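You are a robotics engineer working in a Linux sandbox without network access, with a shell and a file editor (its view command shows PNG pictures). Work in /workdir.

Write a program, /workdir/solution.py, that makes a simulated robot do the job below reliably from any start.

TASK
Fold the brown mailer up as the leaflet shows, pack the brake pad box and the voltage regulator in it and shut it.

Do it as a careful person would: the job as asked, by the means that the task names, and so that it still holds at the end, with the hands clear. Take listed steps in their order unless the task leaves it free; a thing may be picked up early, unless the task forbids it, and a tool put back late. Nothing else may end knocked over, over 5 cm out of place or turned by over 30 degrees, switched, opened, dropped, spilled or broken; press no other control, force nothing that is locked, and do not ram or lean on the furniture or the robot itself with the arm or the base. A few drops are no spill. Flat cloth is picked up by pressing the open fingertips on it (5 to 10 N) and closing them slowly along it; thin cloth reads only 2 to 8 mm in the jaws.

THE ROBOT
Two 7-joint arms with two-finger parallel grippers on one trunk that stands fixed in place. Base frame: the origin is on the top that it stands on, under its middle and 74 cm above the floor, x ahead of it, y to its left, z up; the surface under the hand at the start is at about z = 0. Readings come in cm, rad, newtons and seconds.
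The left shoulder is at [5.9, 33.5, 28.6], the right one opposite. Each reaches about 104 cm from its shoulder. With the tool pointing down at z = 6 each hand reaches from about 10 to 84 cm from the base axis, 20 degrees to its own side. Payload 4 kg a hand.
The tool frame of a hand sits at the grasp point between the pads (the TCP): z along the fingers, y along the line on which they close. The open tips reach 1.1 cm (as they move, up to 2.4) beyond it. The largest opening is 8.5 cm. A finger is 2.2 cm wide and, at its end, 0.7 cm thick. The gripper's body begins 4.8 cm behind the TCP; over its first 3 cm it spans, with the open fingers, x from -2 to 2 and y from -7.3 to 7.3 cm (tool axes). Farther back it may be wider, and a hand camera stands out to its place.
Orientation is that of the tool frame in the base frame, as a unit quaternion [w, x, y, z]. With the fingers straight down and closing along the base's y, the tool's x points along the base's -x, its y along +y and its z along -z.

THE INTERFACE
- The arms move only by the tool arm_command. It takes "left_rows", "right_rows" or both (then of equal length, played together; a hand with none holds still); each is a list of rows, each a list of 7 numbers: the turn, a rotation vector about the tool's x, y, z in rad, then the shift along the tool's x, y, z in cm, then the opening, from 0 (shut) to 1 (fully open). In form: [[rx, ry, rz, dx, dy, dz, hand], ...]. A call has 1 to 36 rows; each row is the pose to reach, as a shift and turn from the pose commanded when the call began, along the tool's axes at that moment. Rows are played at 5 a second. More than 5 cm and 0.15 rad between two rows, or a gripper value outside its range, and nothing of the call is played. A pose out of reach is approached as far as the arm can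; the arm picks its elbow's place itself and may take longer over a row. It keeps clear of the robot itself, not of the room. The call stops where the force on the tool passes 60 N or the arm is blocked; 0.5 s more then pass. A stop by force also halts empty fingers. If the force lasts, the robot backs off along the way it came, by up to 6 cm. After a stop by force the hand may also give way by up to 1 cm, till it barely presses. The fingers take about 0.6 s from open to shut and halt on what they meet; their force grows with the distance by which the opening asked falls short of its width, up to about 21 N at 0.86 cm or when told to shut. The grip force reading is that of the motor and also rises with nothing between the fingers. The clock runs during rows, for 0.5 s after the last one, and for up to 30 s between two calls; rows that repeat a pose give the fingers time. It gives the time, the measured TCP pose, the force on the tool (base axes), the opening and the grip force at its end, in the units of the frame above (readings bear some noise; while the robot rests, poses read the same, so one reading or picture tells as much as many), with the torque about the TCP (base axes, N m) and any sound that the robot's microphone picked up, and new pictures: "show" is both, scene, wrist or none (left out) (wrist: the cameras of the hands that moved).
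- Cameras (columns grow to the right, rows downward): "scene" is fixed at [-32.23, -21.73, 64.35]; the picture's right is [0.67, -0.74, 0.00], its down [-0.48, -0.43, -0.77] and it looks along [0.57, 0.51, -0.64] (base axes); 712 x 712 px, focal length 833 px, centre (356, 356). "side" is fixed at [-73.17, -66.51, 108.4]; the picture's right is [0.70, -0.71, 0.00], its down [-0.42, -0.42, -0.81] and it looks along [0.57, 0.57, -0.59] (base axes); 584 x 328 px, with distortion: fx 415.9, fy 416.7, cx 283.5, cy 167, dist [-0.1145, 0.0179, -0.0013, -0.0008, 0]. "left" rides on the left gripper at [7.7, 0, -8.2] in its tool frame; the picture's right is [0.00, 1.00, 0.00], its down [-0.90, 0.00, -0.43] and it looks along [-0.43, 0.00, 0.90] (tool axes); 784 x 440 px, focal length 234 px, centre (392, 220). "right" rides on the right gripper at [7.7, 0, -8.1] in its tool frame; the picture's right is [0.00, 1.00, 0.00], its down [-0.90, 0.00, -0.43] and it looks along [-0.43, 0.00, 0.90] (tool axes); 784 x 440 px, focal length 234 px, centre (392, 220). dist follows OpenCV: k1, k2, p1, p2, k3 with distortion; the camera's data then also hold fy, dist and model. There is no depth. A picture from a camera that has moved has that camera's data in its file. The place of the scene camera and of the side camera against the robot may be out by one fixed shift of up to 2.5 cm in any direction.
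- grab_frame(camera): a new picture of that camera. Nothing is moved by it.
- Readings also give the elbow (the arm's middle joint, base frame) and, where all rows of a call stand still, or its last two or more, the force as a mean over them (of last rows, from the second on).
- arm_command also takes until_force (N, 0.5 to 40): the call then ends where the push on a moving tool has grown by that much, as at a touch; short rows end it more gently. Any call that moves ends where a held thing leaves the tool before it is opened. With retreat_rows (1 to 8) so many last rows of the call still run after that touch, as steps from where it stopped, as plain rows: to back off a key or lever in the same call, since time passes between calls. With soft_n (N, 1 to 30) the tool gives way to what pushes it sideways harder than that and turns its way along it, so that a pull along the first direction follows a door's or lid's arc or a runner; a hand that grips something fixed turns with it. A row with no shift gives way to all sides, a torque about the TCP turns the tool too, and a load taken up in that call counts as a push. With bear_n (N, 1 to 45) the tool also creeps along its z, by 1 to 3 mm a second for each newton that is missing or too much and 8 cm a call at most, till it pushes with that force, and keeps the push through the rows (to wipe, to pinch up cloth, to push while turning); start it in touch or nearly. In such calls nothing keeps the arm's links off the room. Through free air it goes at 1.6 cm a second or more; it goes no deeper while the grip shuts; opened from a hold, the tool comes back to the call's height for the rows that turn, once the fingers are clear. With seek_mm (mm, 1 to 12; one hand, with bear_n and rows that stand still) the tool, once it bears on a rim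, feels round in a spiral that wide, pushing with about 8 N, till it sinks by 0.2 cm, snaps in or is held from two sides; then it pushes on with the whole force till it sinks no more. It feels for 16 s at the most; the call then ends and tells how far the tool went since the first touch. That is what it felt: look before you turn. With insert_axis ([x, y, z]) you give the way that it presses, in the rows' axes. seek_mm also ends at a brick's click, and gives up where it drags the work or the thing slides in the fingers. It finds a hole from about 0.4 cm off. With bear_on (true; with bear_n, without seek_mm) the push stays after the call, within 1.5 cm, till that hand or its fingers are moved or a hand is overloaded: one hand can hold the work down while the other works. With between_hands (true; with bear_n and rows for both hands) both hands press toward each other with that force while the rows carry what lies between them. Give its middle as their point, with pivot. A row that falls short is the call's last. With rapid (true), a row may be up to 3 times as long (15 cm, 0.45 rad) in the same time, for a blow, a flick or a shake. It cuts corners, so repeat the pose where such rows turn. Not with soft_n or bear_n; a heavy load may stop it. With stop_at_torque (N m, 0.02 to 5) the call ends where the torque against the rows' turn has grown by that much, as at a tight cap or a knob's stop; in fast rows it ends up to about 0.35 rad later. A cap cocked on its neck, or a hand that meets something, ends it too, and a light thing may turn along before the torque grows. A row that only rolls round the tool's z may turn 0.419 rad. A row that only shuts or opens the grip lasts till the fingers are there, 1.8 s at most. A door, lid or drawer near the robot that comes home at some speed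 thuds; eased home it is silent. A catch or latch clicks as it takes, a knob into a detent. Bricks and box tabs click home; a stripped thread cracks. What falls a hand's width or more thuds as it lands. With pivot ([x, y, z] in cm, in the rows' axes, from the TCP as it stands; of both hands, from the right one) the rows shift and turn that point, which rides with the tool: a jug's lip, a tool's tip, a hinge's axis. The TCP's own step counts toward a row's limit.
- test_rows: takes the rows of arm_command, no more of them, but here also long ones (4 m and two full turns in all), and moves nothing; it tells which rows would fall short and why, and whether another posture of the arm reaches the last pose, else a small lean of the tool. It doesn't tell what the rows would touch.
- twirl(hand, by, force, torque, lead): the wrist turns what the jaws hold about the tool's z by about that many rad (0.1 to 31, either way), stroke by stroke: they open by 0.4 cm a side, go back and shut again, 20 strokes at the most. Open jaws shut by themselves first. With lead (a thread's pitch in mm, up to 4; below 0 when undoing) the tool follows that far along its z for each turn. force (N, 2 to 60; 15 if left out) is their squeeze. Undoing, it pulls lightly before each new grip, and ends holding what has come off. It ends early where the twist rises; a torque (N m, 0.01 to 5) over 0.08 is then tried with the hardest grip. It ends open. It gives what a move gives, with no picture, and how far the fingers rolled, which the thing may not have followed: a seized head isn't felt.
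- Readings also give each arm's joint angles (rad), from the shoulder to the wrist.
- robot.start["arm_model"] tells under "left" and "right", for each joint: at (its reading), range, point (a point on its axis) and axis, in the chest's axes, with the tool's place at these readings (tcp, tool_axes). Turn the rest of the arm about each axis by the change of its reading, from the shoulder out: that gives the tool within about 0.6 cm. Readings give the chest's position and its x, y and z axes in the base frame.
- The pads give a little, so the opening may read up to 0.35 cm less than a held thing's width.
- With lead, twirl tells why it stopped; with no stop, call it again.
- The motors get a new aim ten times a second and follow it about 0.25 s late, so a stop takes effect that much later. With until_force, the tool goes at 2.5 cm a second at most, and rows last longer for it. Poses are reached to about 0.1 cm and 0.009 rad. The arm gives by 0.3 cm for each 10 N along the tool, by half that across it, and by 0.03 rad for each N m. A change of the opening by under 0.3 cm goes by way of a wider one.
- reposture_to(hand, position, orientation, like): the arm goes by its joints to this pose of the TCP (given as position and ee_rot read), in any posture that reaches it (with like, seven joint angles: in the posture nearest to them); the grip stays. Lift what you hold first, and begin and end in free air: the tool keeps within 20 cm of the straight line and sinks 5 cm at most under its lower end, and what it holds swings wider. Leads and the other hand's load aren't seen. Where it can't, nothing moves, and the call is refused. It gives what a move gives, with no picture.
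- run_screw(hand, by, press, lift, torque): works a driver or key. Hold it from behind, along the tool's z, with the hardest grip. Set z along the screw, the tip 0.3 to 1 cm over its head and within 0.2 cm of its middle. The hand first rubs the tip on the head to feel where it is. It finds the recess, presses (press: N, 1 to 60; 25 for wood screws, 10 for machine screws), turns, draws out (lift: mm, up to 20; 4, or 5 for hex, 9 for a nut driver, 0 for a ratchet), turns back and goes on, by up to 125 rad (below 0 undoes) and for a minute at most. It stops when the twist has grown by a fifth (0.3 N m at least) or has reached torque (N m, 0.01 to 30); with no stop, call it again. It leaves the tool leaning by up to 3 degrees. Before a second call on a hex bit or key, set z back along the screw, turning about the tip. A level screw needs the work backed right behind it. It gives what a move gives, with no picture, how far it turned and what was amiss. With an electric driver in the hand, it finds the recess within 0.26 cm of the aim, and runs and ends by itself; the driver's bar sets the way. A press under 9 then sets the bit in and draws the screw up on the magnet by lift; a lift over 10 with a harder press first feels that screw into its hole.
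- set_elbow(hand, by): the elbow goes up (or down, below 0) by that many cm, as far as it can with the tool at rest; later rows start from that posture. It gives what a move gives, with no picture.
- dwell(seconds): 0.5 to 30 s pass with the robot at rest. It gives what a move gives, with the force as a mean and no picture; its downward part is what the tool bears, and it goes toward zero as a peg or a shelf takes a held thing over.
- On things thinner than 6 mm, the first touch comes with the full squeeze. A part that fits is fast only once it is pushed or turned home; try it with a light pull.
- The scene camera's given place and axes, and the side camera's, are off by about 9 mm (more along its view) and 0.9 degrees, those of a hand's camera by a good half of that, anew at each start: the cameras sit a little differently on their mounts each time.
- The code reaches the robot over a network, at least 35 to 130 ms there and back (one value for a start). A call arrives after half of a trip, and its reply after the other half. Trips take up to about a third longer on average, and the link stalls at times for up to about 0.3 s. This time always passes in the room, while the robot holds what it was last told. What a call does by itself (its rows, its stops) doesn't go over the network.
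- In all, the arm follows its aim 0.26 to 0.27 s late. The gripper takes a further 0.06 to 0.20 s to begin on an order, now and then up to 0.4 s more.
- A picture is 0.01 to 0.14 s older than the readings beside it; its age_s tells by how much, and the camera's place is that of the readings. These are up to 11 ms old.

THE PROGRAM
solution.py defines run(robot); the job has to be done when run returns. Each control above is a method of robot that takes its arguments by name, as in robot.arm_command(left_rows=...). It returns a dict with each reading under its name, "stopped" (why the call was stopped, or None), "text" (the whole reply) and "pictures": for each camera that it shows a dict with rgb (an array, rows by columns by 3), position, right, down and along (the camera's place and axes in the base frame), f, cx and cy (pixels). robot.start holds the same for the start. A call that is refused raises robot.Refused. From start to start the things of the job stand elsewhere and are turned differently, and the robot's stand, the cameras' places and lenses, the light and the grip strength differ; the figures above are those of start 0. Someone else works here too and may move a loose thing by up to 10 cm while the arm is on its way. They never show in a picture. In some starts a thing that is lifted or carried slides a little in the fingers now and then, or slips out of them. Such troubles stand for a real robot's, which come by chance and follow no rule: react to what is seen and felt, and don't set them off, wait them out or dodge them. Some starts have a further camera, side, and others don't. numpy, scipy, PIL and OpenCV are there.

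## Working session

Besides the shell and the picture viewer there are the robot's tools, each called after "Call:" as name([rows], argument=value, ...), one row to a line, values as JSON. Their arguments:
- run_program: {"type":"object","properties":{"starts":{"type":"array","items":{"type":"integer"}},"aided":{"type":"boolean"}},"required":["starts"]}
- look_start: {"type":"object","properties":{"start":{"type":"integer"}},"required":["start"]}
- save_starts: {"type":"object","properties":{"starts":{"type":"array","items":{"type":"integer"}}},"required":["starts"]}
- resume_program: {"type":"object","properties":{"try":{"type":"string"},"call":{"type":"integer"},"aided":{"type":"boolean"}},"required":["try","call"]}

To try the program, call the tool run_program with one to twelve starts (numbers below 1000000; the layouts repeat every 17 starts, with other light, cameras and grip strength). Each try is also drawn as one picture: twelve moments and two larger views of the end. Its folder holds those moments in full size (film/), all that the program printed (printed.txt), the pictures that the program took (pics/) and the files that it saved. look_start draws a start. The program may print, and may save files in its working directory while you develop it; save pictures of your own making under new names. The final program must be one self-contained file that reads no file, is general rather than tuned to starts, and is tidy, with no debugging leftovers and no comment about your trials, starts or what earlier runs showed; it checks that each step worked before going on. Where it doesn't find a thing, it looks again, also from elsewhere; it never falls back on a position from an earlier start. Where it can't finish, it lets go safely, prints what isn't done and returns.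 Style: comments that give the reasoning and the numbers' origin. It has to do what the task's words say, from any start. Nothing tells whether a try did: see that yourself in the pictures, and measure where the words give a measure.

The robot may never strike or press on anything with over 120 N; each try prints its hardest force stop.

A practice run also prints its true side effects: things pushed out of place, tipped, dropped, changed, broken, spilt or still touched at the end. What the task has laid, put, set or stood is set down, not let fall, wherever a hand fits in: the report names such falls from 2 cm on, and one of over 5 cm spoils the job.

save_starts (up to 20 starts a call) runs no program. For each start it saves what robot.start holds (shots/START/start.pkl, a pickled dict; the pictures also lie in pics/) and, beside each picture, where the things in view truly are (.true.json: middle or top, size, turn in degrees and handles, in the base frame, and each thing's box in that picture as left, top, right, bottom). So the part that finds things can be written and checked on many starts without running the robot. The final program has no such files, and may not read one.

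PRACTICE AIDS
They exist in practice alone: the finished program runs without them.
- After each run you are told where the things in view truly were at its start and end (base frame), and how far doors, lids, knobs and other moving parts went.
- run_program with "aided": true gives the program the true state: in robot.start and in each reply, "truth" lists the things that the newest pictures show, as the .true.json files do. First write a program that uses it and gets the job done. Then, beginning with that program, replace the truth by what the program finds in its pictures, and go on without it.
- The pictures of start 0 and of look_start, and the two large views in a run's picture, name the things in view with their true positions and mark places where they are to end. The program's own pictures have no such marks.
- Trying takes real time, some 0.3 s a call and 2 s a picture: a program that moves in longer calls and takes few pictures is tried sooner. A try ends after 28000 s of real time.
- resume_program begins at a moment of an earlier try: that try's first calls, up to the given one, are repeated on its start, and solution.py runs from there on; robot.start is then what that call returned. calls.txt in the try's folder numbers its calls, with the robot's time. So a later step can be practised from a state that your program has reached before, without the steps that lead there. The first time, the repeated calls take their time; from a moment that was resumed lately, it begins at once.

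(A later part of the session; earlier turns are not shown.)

```bash
cd /workdir/dev; ls -la; echo ------; cat core.py; echo ------; cat dbg.py
```

```text
total 76
drwxr-xr-x 2 agent agent 4096 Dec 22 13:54 .
drwxr-xr-x 8 agent agent 4096 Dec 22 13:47 ..
-rwxr-xr-x 1 agent agent  115 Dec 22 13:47 B
-rwxr-xr-x 1 agent agent  160 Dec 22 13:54 L
-rw-r--r-- 1 agent agent 8915 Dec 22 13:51 core.py
-rw-r--r-- 1 agent agent 2443 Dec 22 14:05 dbg.py
-rw-r--r-- 1 agent agent  571 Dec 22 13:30 e1.py
-rw-r--r-- 1 agent agent 1041 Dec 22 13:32 e2.py
-rw-r--r-- 1 agent agent  870 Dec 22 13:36 e3.py
-rw-r--r-- 1 agent agent 1768 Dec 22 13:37 e4.py
-rw-r--r-- 1 agent agent 2546 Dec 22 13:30 lib0.py
-rw-r--r-- 1 agent agent  779 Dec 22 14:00 m1.py
-rw-r--r-- 1 agent agent  324 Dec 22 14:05 m2.py
-rw-r--r-- 1 agent agent  536 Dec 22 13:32 poses.npy
-rw-r--r-- 1 agent agent 4670 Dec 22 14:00 steps.py
------
import numpy as np
from scipy.spatial.transform import Rotation as Rot

HANDS = ("left", "right")
EX, EY, EZ = np.eye(3)
rad = np.radians


def vec(*v):
    return np.array(v, float)


def unit(v):
    return np.asarray(v, float) / np.linalg.norm(v)


def turn(axis, degrees):
    return Rot.from_rotvec(np.asarray(axis, float) * rad(degrees)).as_matrix()


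def rotvec(R):
    return Rot.from_matrix(R).as_rotvec()


def sin(degrees):
    return np.sin(rad(degrees))


def cos(degrees):
    return np.cos(rad(degrees))


def down(camera_side):
    """Tool axes with the fingers straight down and the hand camera on the given side."""
    x = unit(camera_side)
    return np.column_stack([x, np.cross(-EZ, x), -EZ])


OPEN = 8.5
PARK = {"left": vec(34, 48, 24), "right": vec(30, -12, 24)}


def tip_length(gap):
    return np.sqrt(5.715 ** 2 - (gap / 2 - 0.62) ** 2) - 3.29


class Pose:
    def __init__(self, p, R, gap):
        self.p, self.R, self.gap = np.asarray(p, float), R, gap

    def moved(self, shift=0, gap=None):
        return Pose(self.p + shift, self.R, self.gap if gap is None else gap)


def tip_at(point, R, gap, offset=(0, 0, 0)):
    """Pose that has the point `offset` from the middle between the fingertips at `point`."""
    return Pose(np.asarray(point, float) - offset - R[:, 2] * tip_length(gap), R, gap)


class Place:
    def __init__(self, x, y, yaw):
        self.x, self.y, self.yaw = x, y, yaw
        self.o, self.R = vec(x, y, 0), turn(EZ, yaw)

    def __call__(self, a):
        if isinstance(a, Pose):
            return Pose(self.o + self.R @ a.p, self.R @ a.R, a.gap)
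        if isinstance(a, list):
            return [self(b) for b in a]
        return self.o + np.asarray(a, float) @ self.R.T

    def local(self, a):
        if isinstance(a, Pose):
            return Pose(self.R.T @ (a.p - self.o), self.R.T @ a.R, a.gap)
        return (np.asarray(a, float) - self.o) @ self.R


def between(start, poses, step=4.0, twist=0.14):
    out = []
    for end in poses:
        v = rotvec(start.R.T @ end.R)
        n = int(np.ceil(max(1, np.linalg.norm(end.p - start.p) / step, np.linalg.norm(v) / twist,
                            abs(end.gap - start.gap) / min(2.5, 2 * step))))
        for t in np.arange(1, n + 1) / n:
            out.append(Pose(start.p + t * (end.p - start.p), start.R @ Rot.from_rotvec(t * v).as_matrix(),
                            start.gap + t * (end.gap - start.gap)))
        start = end
    return out


class Arm:
    def __init__(self, model, chest):
        self.at, self.limits = np.array(model["at"]), np.array(model["range"])
        self.points = np.array(model["point"]) + chest
        self.axes = np.array([unit(a) for a in model["axis"]])
        self.tcp = np.array(model["tcp"]) + chest
        self.tool = Rot.from_matrix(np.array(model["tool_axes"]).T).as_matrix()
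        self.K = np.array([np.cross(np.eye(3), a) for a in self.axes])

    def forward(self, q):
        """q: (n, 7)"""
        n = len(q)
        R, t = np.tile(np.eye(3), (n, 1, 1)), np.zeros((n, 3))
        points, axes = np.empty((n, 7, 3)), np.empty((n, 7, 3))
        for j, K in enumerate(self.K):
            points[:, j], axes[:, j] = R @ self.points[j] + t, R @ self.axes[j]
            a = (q[:, j] - self.at[j])[:, None, None]
            R = R @ (np.eye(3) + np.sin(a) * K + (1 - np.cos(a)) * (K @ K))
            t = points[:, j] - R @ self.points[j]
        return R @ self.tcp + t, R @ self.tool, points, axes

    def solve(self, q, p, R, rounds):
        lo, hi = self.limits.T
        for _ in range(rounds):
            at, axes_now, points, axes = self.forward(q)
            miss = np.hstack([(p - at) / 30, rotvec(R @ axes_now.transpose(0, 2, 1))])
            J = np.concatenate([np.cross(axes, at[:, None] - points) / 30, axes], 2).transpose(0, 2, 1)
            inverse = J.transpose(0, 2, 1) @ np.linalg.inv(J @ J.transpose(0, 2, 1) + 1e-4 * np.eye(6))
            wish = 0.3 * (np.maximum(0, lo + 0.4 - q) - np.maximum(0, q - hi + 0.4))
            wish[:, 2] -= 0.05 * q[:, 2]
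            dq = (inverse @ (miss[..., None] - J @ wish[..., None]))[..., 0] + wish
            q = np.clip(q + dq / np.maximum(1, np.abs(dq).max(1, keepdims=True) / 0.4), lo, hi)
        return q, np.linalg.norm(miss, axis=1)

    def postures(self, poses):
        """Joint paths along the poses, from several windings of the wrist, with their room to the limits."""
        path = [poses[0]] + between(poses[0], poses[1:], 3.0, 0.15)
        w = path[0].p - 31 * path[0].R[:, 2] - self.points[1]
        q1 = np.arctan2(w[1], w[0]) * self.axes[0, 2]
        q = np.array([[q1, 0.5, 0, 1.9, a, b, c] for a in (-1.8, 0, 1.8) for b in (-0.7, 0.7) for c in (-2.2, 0, 2.2)])
        q, miss = self.solve(q, path[0].p, path[0].R, 40)
        track, room = [], np.full(len(q), 1.0)
        for pose in path:
            q, miss = self.solve(q, pose.p, pose.R, 4)
            gap = np.minimum(q - self.limits[:, 0], self.limits[:, 1] - q) * [1, 1, 1, 3, 1, 1, 1]
            room = np.minimum(room, gap.min(1) - 20 * miss)
            track.append(q)
        return np.array(track).transpose(1, 0, 2), room


class Robot:
    def __init__(self, robot):
        self.io, self.now = robot, robot.start
        self.arm = {h: Arm(robot.start["arm_model"][h], robot.start["chest position"]) for h in HANDS}
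        self.aim = {h: self.pose(h) for h in HANDS}
        for h in HANDS:
            if self.now[h + "_finger_force"] > 8:
                self.aim[h].gap = 0

    def pose(self, hand):
        w, x, y, z = self.now[hand + "_ee_rot"]
        return Pose(self.now[hand + "_position"], Rot.from_quat([x, y, z, w]).as_matrix(),
                    float(np.clip(self.now[hand + "_gripper_width"], 0, OPEN)))

    def joints(self, hand):
        return np.array(self.now[hand + "_joint angles"])

    def rows(self, hand, path):
        a = self.aim[hand]
        return [[*map(float, rotvec(a.R.T @ b.R)), *map(float, a.R.T @ (b.p - a.p)),
                 float(np.clip(b.gap / OPEN, 0, 1))] for b in path]

    def move_both(self, goals, step=4.0, twist=0.14, **options):
        paths = {h: between(self.aim[h], g, step, twist) for h, g in goals.items()}
        n = max(map(len, paths.values()))
        for i in range(0, n, 36):
            parts = {h: (p + [p[-1]] * n)[i:min(n, i + 36)] for h, p in paths.items()}
            self.now = self.io.arm_command(**{h + "_rows": self.rows(h, p) for h, p in parts.items()}, **options)
            for h, part in parts.items():
                got = self.pose(h)
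                trace(self, h, part[-1])
                if self.now["stopped"]:
                    fine = between(self.aim[h], part, 0.03)
                    self.aim[h] = min(fine, key=lambda a: np.linalg.norm(a.p - got.p) + 5 * np.linalg.norm(a.R - got.R))
                    if np.linalg.norm(self.aim[h].p - got.p) > 0.3:
                        self.aim[h] = got.moved(gap=self.aim[h].gap)
                elif np.linalg.norm(part[-1].p - got.p) > 0.25 and np.linalg.norm(self.now[h + "_ft_force"]) < 2:
                    self.aim[h] = Pose(got.p, part[-1].R, part[-1].gap)
                else:
                    self.aim[h] = part[-1]
            if self.now["stopped"]:
                return False
        return True

    def move(self, hand, poses, step=4.0, twist=0.14, **options):
        return self.move_both({hand: poses if isinstance(poses, list) else [poses]}, step, twist, **options)

    def shift(self, hand, by, step=4.0, gap=None, **options):
        return self.move(hand, self.aim[hand].moved(by, gap), step, **options)

    def park(self, hand, gap=None):
        a = self.aim[hand]
        up = a.moved(EZ * max(0, PARK[hand][2] - a.p[2]))
        self.move(hand, [up, Pose(PARK[hand], a.R, a.gap if gap is None else gap)])

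    def travel(self, hand, poses):
        """Go through free air to the first of the poses, in a posture that reaches them all."""
        arm, first = self.arm[hand], poses[0]
        over = first.moved(EZ * max(0, PARK[hand][2] - first.p[2]))
        home = Pose(PARK[hand], first.R, first.gap)
        self.park(hand, first.gap)
        track, room = arm.postures([home, over] + poses)
        q = self.joints(hand)
        cost = (-np.minimum(room, 0.35) + 0.01 * np.abs(track[:, 0] - q).sum(1)
                + 0.01 * np.abs(np.diff(track, axis=1)).sum((1, 2)) + 0.1 * np.abs(track[:, :, 2]).max(1))
        best = np.argmin(cost)
        print("travel", hand, "room", room[best].round(2), track[best, 0].round(1), track[best, -1].round(1))
        x, y, z, w = Rot.from_matrix(over.R).as_quat()
        self.now = self.io.reposture_to(hand=hand, position=home.p.tolist(), orientation=[w, x, y, z],
                                        like=track[best, 0].tolist())
        self.aim[hand] = home
        trace(self, hand, home)
        return self.move(hand, [over, first])
------
import builtins
_LOG=open('log.txt','w')
def print(*a): builtins.print(*a,file=_LOG,flush=True)
SHORT={'front wall':'F','back wall':'B','lid':'L','tuck flap':'T','left front ear':'lFe','right front ear':'rFe','left back ear':'lBe','right back ear':'rBe','left outer wall':'lO','left wall top':'lT','left inner wall':'lI','right outer wall':'rO','right wall top':'rT','right inner wall':'rI','left lid wing':'lW','right lid wing':'rW'}
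PIV={'front wall':(-5.14,0),'back wall':(5.16,0),'left outer wall':(0.02,8.82),'right outer wall':(0.02,-8.82)}
def tr(r,tag=''):
    if 'truth' not in r: return None
    T={t['name']:t for t in r['truth']}
    ang={v:T['brown mailer '+k]['now'] for k,v in SHORT.items() if 'brown mailer '+k in T}
    m=T.get('brown mailer'); pose=None
    if m:
        c=np.array(m['centre'][:2]); y0=np.radians(m['yaw']+90); z=np.exp(1j*y0)*30
        for k,q in PIV.items():
            if 'brown mailer '+k in T:
                d=np.array(T['brown mailer '+k]['pivot'][:2])-c; z+=complex(*d)*complex(*q).conjugate()
        pose=np.array([c[0],c[1],np.angle(z)])
    print('TR',tag,r.get('time'),(m['centre'],round(float(np.degrees(pose[2])),1),m['tilt']) if m else None,' '.join(f'{k}={v:.0f}' for k,v in ang.items()), [l for l in r['text'].split('\n') if 'sound' in l or 'heard' in l])
    return pose
def trace(bot,h,want):
    got=bot.pose(h); n=bot.now; o='left' if h=='right' else 'right'
    print(' go',h[0],n['time'],np.round(got.p,1),'err',(got.p-want.p).round(2),round(np.linalg.norm(rotvec(want.R.T@got.R)),3),'F',n[h+'_ft_force'],'w',n[h+'_gripper_width'],'other',(bot.pose(o).p-bot.aim[o].p).round(1),np.round(n[o+'_ft_force']),'q',np.round(n[h+'_joint angles'],1), (n['stopped'] or '')[:90],[l for l in n['text'].split('\n') if not l.startswith(('left_','right_','time','chest','left joints allow','right joints allow','stopped'))] or '')
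def true_place(bot,tag=''):
    p=tr(bot.now,tag)
    return None if p is None else Place(p[0],p[1],np.degrees(p[2]))
def snap(bot,*cams):
    for c in cams or ('scene',): bot.io.grab_frame(camera=c)
def true_item(bot,name,near):
    for src in (bot.now,bot.io.start):
        for t in src.get('truth',[]):
            if t['name']==name: return t['centre'][0],t['centre'][1],near+(t['yaw']-near+90)%180-90
def slow(bot,hand,poses,step=1):
    for i,p in enumerate(poses):
        bot.move(hand,p,step); tr(bot.now,f"{i} F{np.round(bot.now[hand+'_ft_force'],1)}")
```

```bash
cd /workdir/dev; cat steps.py; echo ------; cat m1.py; echo ------; cat m2.py; echo -----; cat B L
```

```text
CARD = 0.3
HALF_X, HALF_Y = 5.15, 8.82
WALL = 6.3
LID = 9.96
TUCK = 5.65
MID = CARD / 2


def press(bot, hand, pose, force=20):
    bot.travel(hand, [pose.moved(3 * EZ), pose])
    bot.move(hand, pose.moved(0.4 * EZ), 1.5)
    bot.move(hand, [pose.moved(0.3 * EZ)] * 8, bear_n=force, bear_on=True, insert_axis=(pose.R.T @ -EZ).tolist())
    bot.aim[hand] = bot.pose(hand).moved(gap=pose.gap)


class Crease:
    """Poses of a gripper that straddles a flap; the crease runs through `hinge`, the flat flap lies toward `out`."""

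    def __init__(self, hinge, out, camera):
        self.hinge, self.out = np.asarray(hinge, float), out
        self.axis = np.cross(out, EZ)
        self.R = down(camera)

    def way(self, angle):
        return cos(angle) * self.out + sin(angle) * EZ

    def tool(self, slope):
        return turn(self.axis, slope - 90) @ self.R

    def push(self, angle, r, gap=5.0, slope=84, lift=0.0):
        point = self.hinge + r * self.way(angle) + MID * self.way(angle - 90) + lift * EZ
        return tip_at(point, self.tool(slope), gap, gap / 2 * self.way(slope - 90))

    def pinch(self, slope, r, gap=0.0, hinge=None):
        hinge = self.hinge if hinge is None else hinge
        return tip_at(hinge + r * self.way(slope), self.tool(slope), 0).moved(gap=gap)


def raise_flap(bot, box, hand, c, length, later=()):
    start = c.push(0, length + 0.9, lift=0.08)
    bot.travel(hand, box([start.moved(2.5 * EZ), start, c.push(90, length)] + list(later)))
    bot.move(hand, box(start.moved(0.5 * EZ)), 1)
    bot.move(hand, box(start.moved(-0.5 * EZ)), 0.1, until_force=3)
    z = (bot.aim[hand].p - box(start).p)[2] + 0.08 + 0.02
    bot.move(hand, box([c.push(0, length + 0.8, lift=z), c.push(0, length - 1.2, lift=z)]), 0.15, until_force=4)
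    r = length + (box.local(bot.aim[hand]).p - c.push(0, length).p) @ c.out
    print('edge', round(r - length, 2), 'z', round(z, 2))
    r -= 0.35
    bot.move(hand, box([c.push(a, r, lift=z) for a in (0, 0, 3, 6, 10, 15, 20, 26, 32, 38, 44, 50)]
                       + [c.push(60, r - 0.2), c.push(70, r - 0.6), c.push(84, length - 1.5)]), 1)
    tr(bot.now, 'raised')


def overbend(bot, box, hand, c, r, peak):
    bot.move(hand, box([c.push(a, r) for a in np.linspace(90, peak, 9)] + [c.push(peak, r)] * 2), 1)
    tr(bot.now, peak)
    bot.move(hand, box([c.push(a, r) for a in np.linspace(peak, 70, 7)]), 1.5)
    tr(bot.now, 'rest')


def shut(bot, hand, pose):
    """Shut the fingers on card at `pose`."""
    bot.move(hand, [pose.moved(gap=bot.aim[hand].gap), pose.moved(gap=0.8)] + [pose.moved(gap=0)] * 3, 0.8)


def wall_grip(y, camera, gap=0.0, angle=87):
    return Crease([-HALF_X, y, MID], -EX, camera * EY).pinch(angle, 3.8, gap)


def grip(bot, hand, pose, later=(), gap=4.5):
    g = pose.moved(gap=gap)
    bot.travel(hand, [g.moved(-5 * g.R[:, 2]), g] + list(later))
    shut(bot, hand, pose)


def let_go(bot, hand, gap=4.0):
    a = bot.aim[hand].moved(gap=gap)
    bot.move(hand, [a, a, a, a.moved(-5 * a.R[:, 2])], 1.5)
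    bot.park(hand)


def slide(bot, box, hand, to):
    bot.move(hand, to(box.local(bot.aim[hand])), 1.0, 0.06)


def tuck_crease(camera=1):
    return Crease([HALF_X + WALL + LID, 0, MID], EX, camera * EY)


def tuck_flap(bot, box, hand):
    c = tuck_crease()
    raise_flap(bot, box, hand, c, TUCK, [c.push(170, 4)])
    overbend(bot, box, hand, c, 4.0, 174)
    shut(bot, hand, box(c.pinch(95, 3.2)))


def front_wall(bot, box, hand, y=2.5, camera=1):
    c = Crease([-HALF_X, y, MID], -EX, camera * EY)
    raise_flap(bot, box, hand, c, WALL, [c.push(150, 4.8)])
    overbend(bot, box, hand, c, 4.8, 152)
    bot.park(hand)


def held(back, lid, slope, camera=1):
    c = tuck_crease(camera)
    return c.pinch(slope, 3.2, hinge=vec(HALF_X, 0, MID) + WALL * c.way(back) + LID * c.way(back + lid))


def back_wall(bot, box, hand):
    path = [(20, -15, 85), (40, -30, 75), (60, -45, 70), (80, -55, 70), (100, -60, 80), (120, -65, 90), (140, -68, 100), (150, -70, 105), (158, -70, 110),
            (140, -62, 110), (120, -52, 115), (100, -42, 120), (85, -38, 125)]
    grip(bot, hand, box(held(0, 0, 95)), box([held(*a) for a in path]))
    for a in path:
        bot.move(hand, box(held(*a)), 1)
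        tr(bot.now, a)
    let_go(bot, hand, 7)


def item_pose(x, y, yaw, z=0.35, gap=OPEN):
    return Pose([x, y, z + tip_length(4.5)], down([cos(yaw), sin(yaw), 0]), gap)


def carry(bot, hand, a, b):
    bot.travel(hand, [a.moved(4 * EZ), a, b])
    bot.move(hand, [a] + [a.moved(gap=0)] * 3, 1.5)
    b = b.moved(gap=0)
    bot.move(hand, [a.moved(8 * EZ, 0), b.moved(8 * EZ), b.moved(EZ), b.moved(.05 * EZ)], 2.5)
    let_go(bot, hand, 7)
------
def run(robot):
    bot=Robot(robot)
    box=true_place(bot)
    carry(bot,'right',item_pose(*true_item(bot,'brake pad box',120)),item_pose(35,-18,90))
    carry(bot,'left',item_pose(*true_item(bot,'voltage regulator',60)),item_pose(32,46,0))
    press(bot,'right',box(tip_at([2,0,CARD],down(-EX),OPEN)))
    tuck_flap(bot,box,'left'); box=true_place(bot)
    bot.park('right')
    slide(bot,box,'left',Place(15.5,13,8)); box=true_place(bot)
    let_go(bot,'left')
    press(bot,'left',box(tip_at([15,0,CARD],turn(EY,8)@down(EX),OPEN)))
    front_wall(bot,box,'right'); snap(bot)
    bot.park('left'); box=true_place(bot)
    press(bot,'right',box(tip_at([0,-19,CARD],turn(EX,12)@down(-EY),7)))
    back_wall(bot,box,'left')
    bot.park('right'); box=true_place(bot); snap(bot)
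------
def run(robot):
    bot=Robot(robot); bot.aim['left'].gap=5
    box=Place(9.0,14.6,-1.0); c=tuck_crease(); tr(bot.now)
    r=TUCK-.35
    slow(bot,'left',box([c.push(a, r, lift=.08) for a in (0, 3, 6, 10, 15, 20, 26, 32)]))
    snap(bot,'scene','left')
    slow(bot,'left',box([c.push(a, r, lift=.08) for a in (38,44,50)]))
-----
#!/bin/bash
cd /workdir/dev; cat core.py dbg.py steps.py $1 > ../solution.py; python3 -m py_compile ../solution.py
#!/bin/bash
cd /workdir/runs; d=$(ls -d * | sort -n | tail -${1:-1} | head -1); echo $d; cat $d/log.txt | sed -E 's/ [a-zA-Z]+=-?0\b//g; s/ \[\]$//; s/  +/ /g'
```

Call:
resume_program(try="012_start7", call=25, aided=true)

```text
start 7: the program ran to its end; ended at 100 s after 13 calls; force stops 1, the hardest at 60 N; side effects: none; picture: runs/013_start7/film.png
truly, at the start (base frame, cm): brown mailer middle [9.0, 14.6, 0.2], turned -91.0 degrees; brake pad box middle [27.0, -3.2, 0.9], turned -22.0 degrees; brown mailer inside top [9.4, 14.6, 0.3], turned -91.0 degrees; voltage regulator middle [26.6, 44.3, 0.9], turned 151.0 degrees; mailer leaflet middle [50.0, 21.8, 13.3], turned -89.0 degrees; brown mailer tuck flap middle [33.2, 14.2, 0.2], turned to -0.0 degrees (shut 90.0, open 0.0); brown mailer right lid wing middle [25.3, 4.3, 0.2], turned to 0.0 degrees (shut 90.0, open 0.0); brown mailer lid middle [25.5, 14.3, 0.2], turned to -0.0 degrees (shut 90.0, open 0.0); brown mailer left lid wing middle [25.6, 24.3, 0.2], turned to 0.0 degrees (shut 90.0, open 0.0); brown mailer back wall middle [17.3, 14.5, 0.2], turned to -0.0 degrees (shut 90.0, open 0.0); brown mailer right back ear middle [17.0, 3.7, 0.2], turned to 0.0 degrees (shut 90.0, open 0.0); red plug middle [23.2, -11.4,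 0.7], turned -90.0 degrees; brown mailer left back ear middle [17.4, 25.2, 0.2], turned to 0.0 degrees (shut 90.0, open 0.0); red plug middle [23.2, -16.6, 0.7], turned -90.0 degrees; blue plug middle [23.2, -19.9, 0.7], turned -90.0 degrees
truly, at the end (base frame, cm): brown mailer middle [7.9, 14.8, 0.2], turned -91.0 degrees; brake pad box middle [35.0, -18.1, 0.9], turned -90.0 degrees; brown mailer inside top [8.3, 14.8, 0.3], turned -91.0 degrees; voltage regulator middle [32.0, 46.0, 0.9], turned 180.0 degrees; brown mailer back wall middle [16.2, 14.6, 0.2], turned to 0.1 degrees (shut 90.0, open 0.0); brown mailer tuck flap middle [32.1, 14.2, 0.2], turned to 0.9 degrees (shut 90.0, open 0.0); brown mailer lid middle [24.4, 14.4, 0.2], turned to -0.2 degrees (shut 90.0, open 0.0); brown mailer front wall middle [-0.4, 15.0, 0.2], turned to 0.7 degrees (shut 90.0, open 0.0); brown mailer right back ear middle [15.8, 3.9, 0.2], turned to 0.0 degrees (shut 90.0, open 0.0); brown mailer left back ear middle [16.3, 25.4, 0.2], turned to 0.0 degrees (shut 90.0, open 0.0); brown mailer right outer wall middle [7.6, 2.8, 0.2], turned to 0.3 degrees (shut 90.0, open 0.0); brown mailer left outer wall middle [8.2, 26.8, 0.2], turned to 0.6 degrees (shut 90.0, open 0.0); brown mailer left lid wing middle [24.6, 24.4, 0.2], turned to -0.0 degrees (shut 90.0, open 0.0); brown mailer right lid wing middle [24.1, 4.4, 0.2], turned to 0.0 degrees (shut 90.0, open 0.0); brown mailer right front ear middle [-0.5, 4.3, 0.2], turned to 0.0 degrees (shut 90.0, open 0.0); brown mailer left front ear middle [0.0, 25.8, 0.2], turned to 0.3 degrees (shut 90.0, open 0.0)
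truly, parts that move: brown mailer tuck flap turns from 90 (shut) to 0 (open) degrees: -0 at the start, -0 to 6 on the way, 0.9 at the end; brown mailer right lid wing turns from 90 (shut) to 0 (open) degrees: 0 at the start, 0 to 0 on the way, 0 at the end; brown mailer lid turns from 90 (shut) to 0 (open) degrees: -0 at the start, -0.2 to 7.6 on the way, -0.2 at the end; brown mailer left lid wing turns from 90 (shut) to 0 (open) degrees: 0 at the start, 0 to 0 on the way, -0 at the end; brown mailer back wall turns from 90 (shut) to 0 (open) degrees: -0 at the start, -0 to 2.3 on the way, 0.1 at the end; brown mailer right back ear turns from 90 (shut) to 0 (open) degrees: 0 at the start, 0 to 0 on the way, 0 at the end; brown mailer left back ear turns from 90 (shut) to 0 (open) degrees: 0 at the start, 0 to 0 on the way, 0 at the end; brown mailer right inner wall turns from 90 (shut) to 0 (open) degrees: -0 at the start, -0 to -0 on the way, -0 at the end
```

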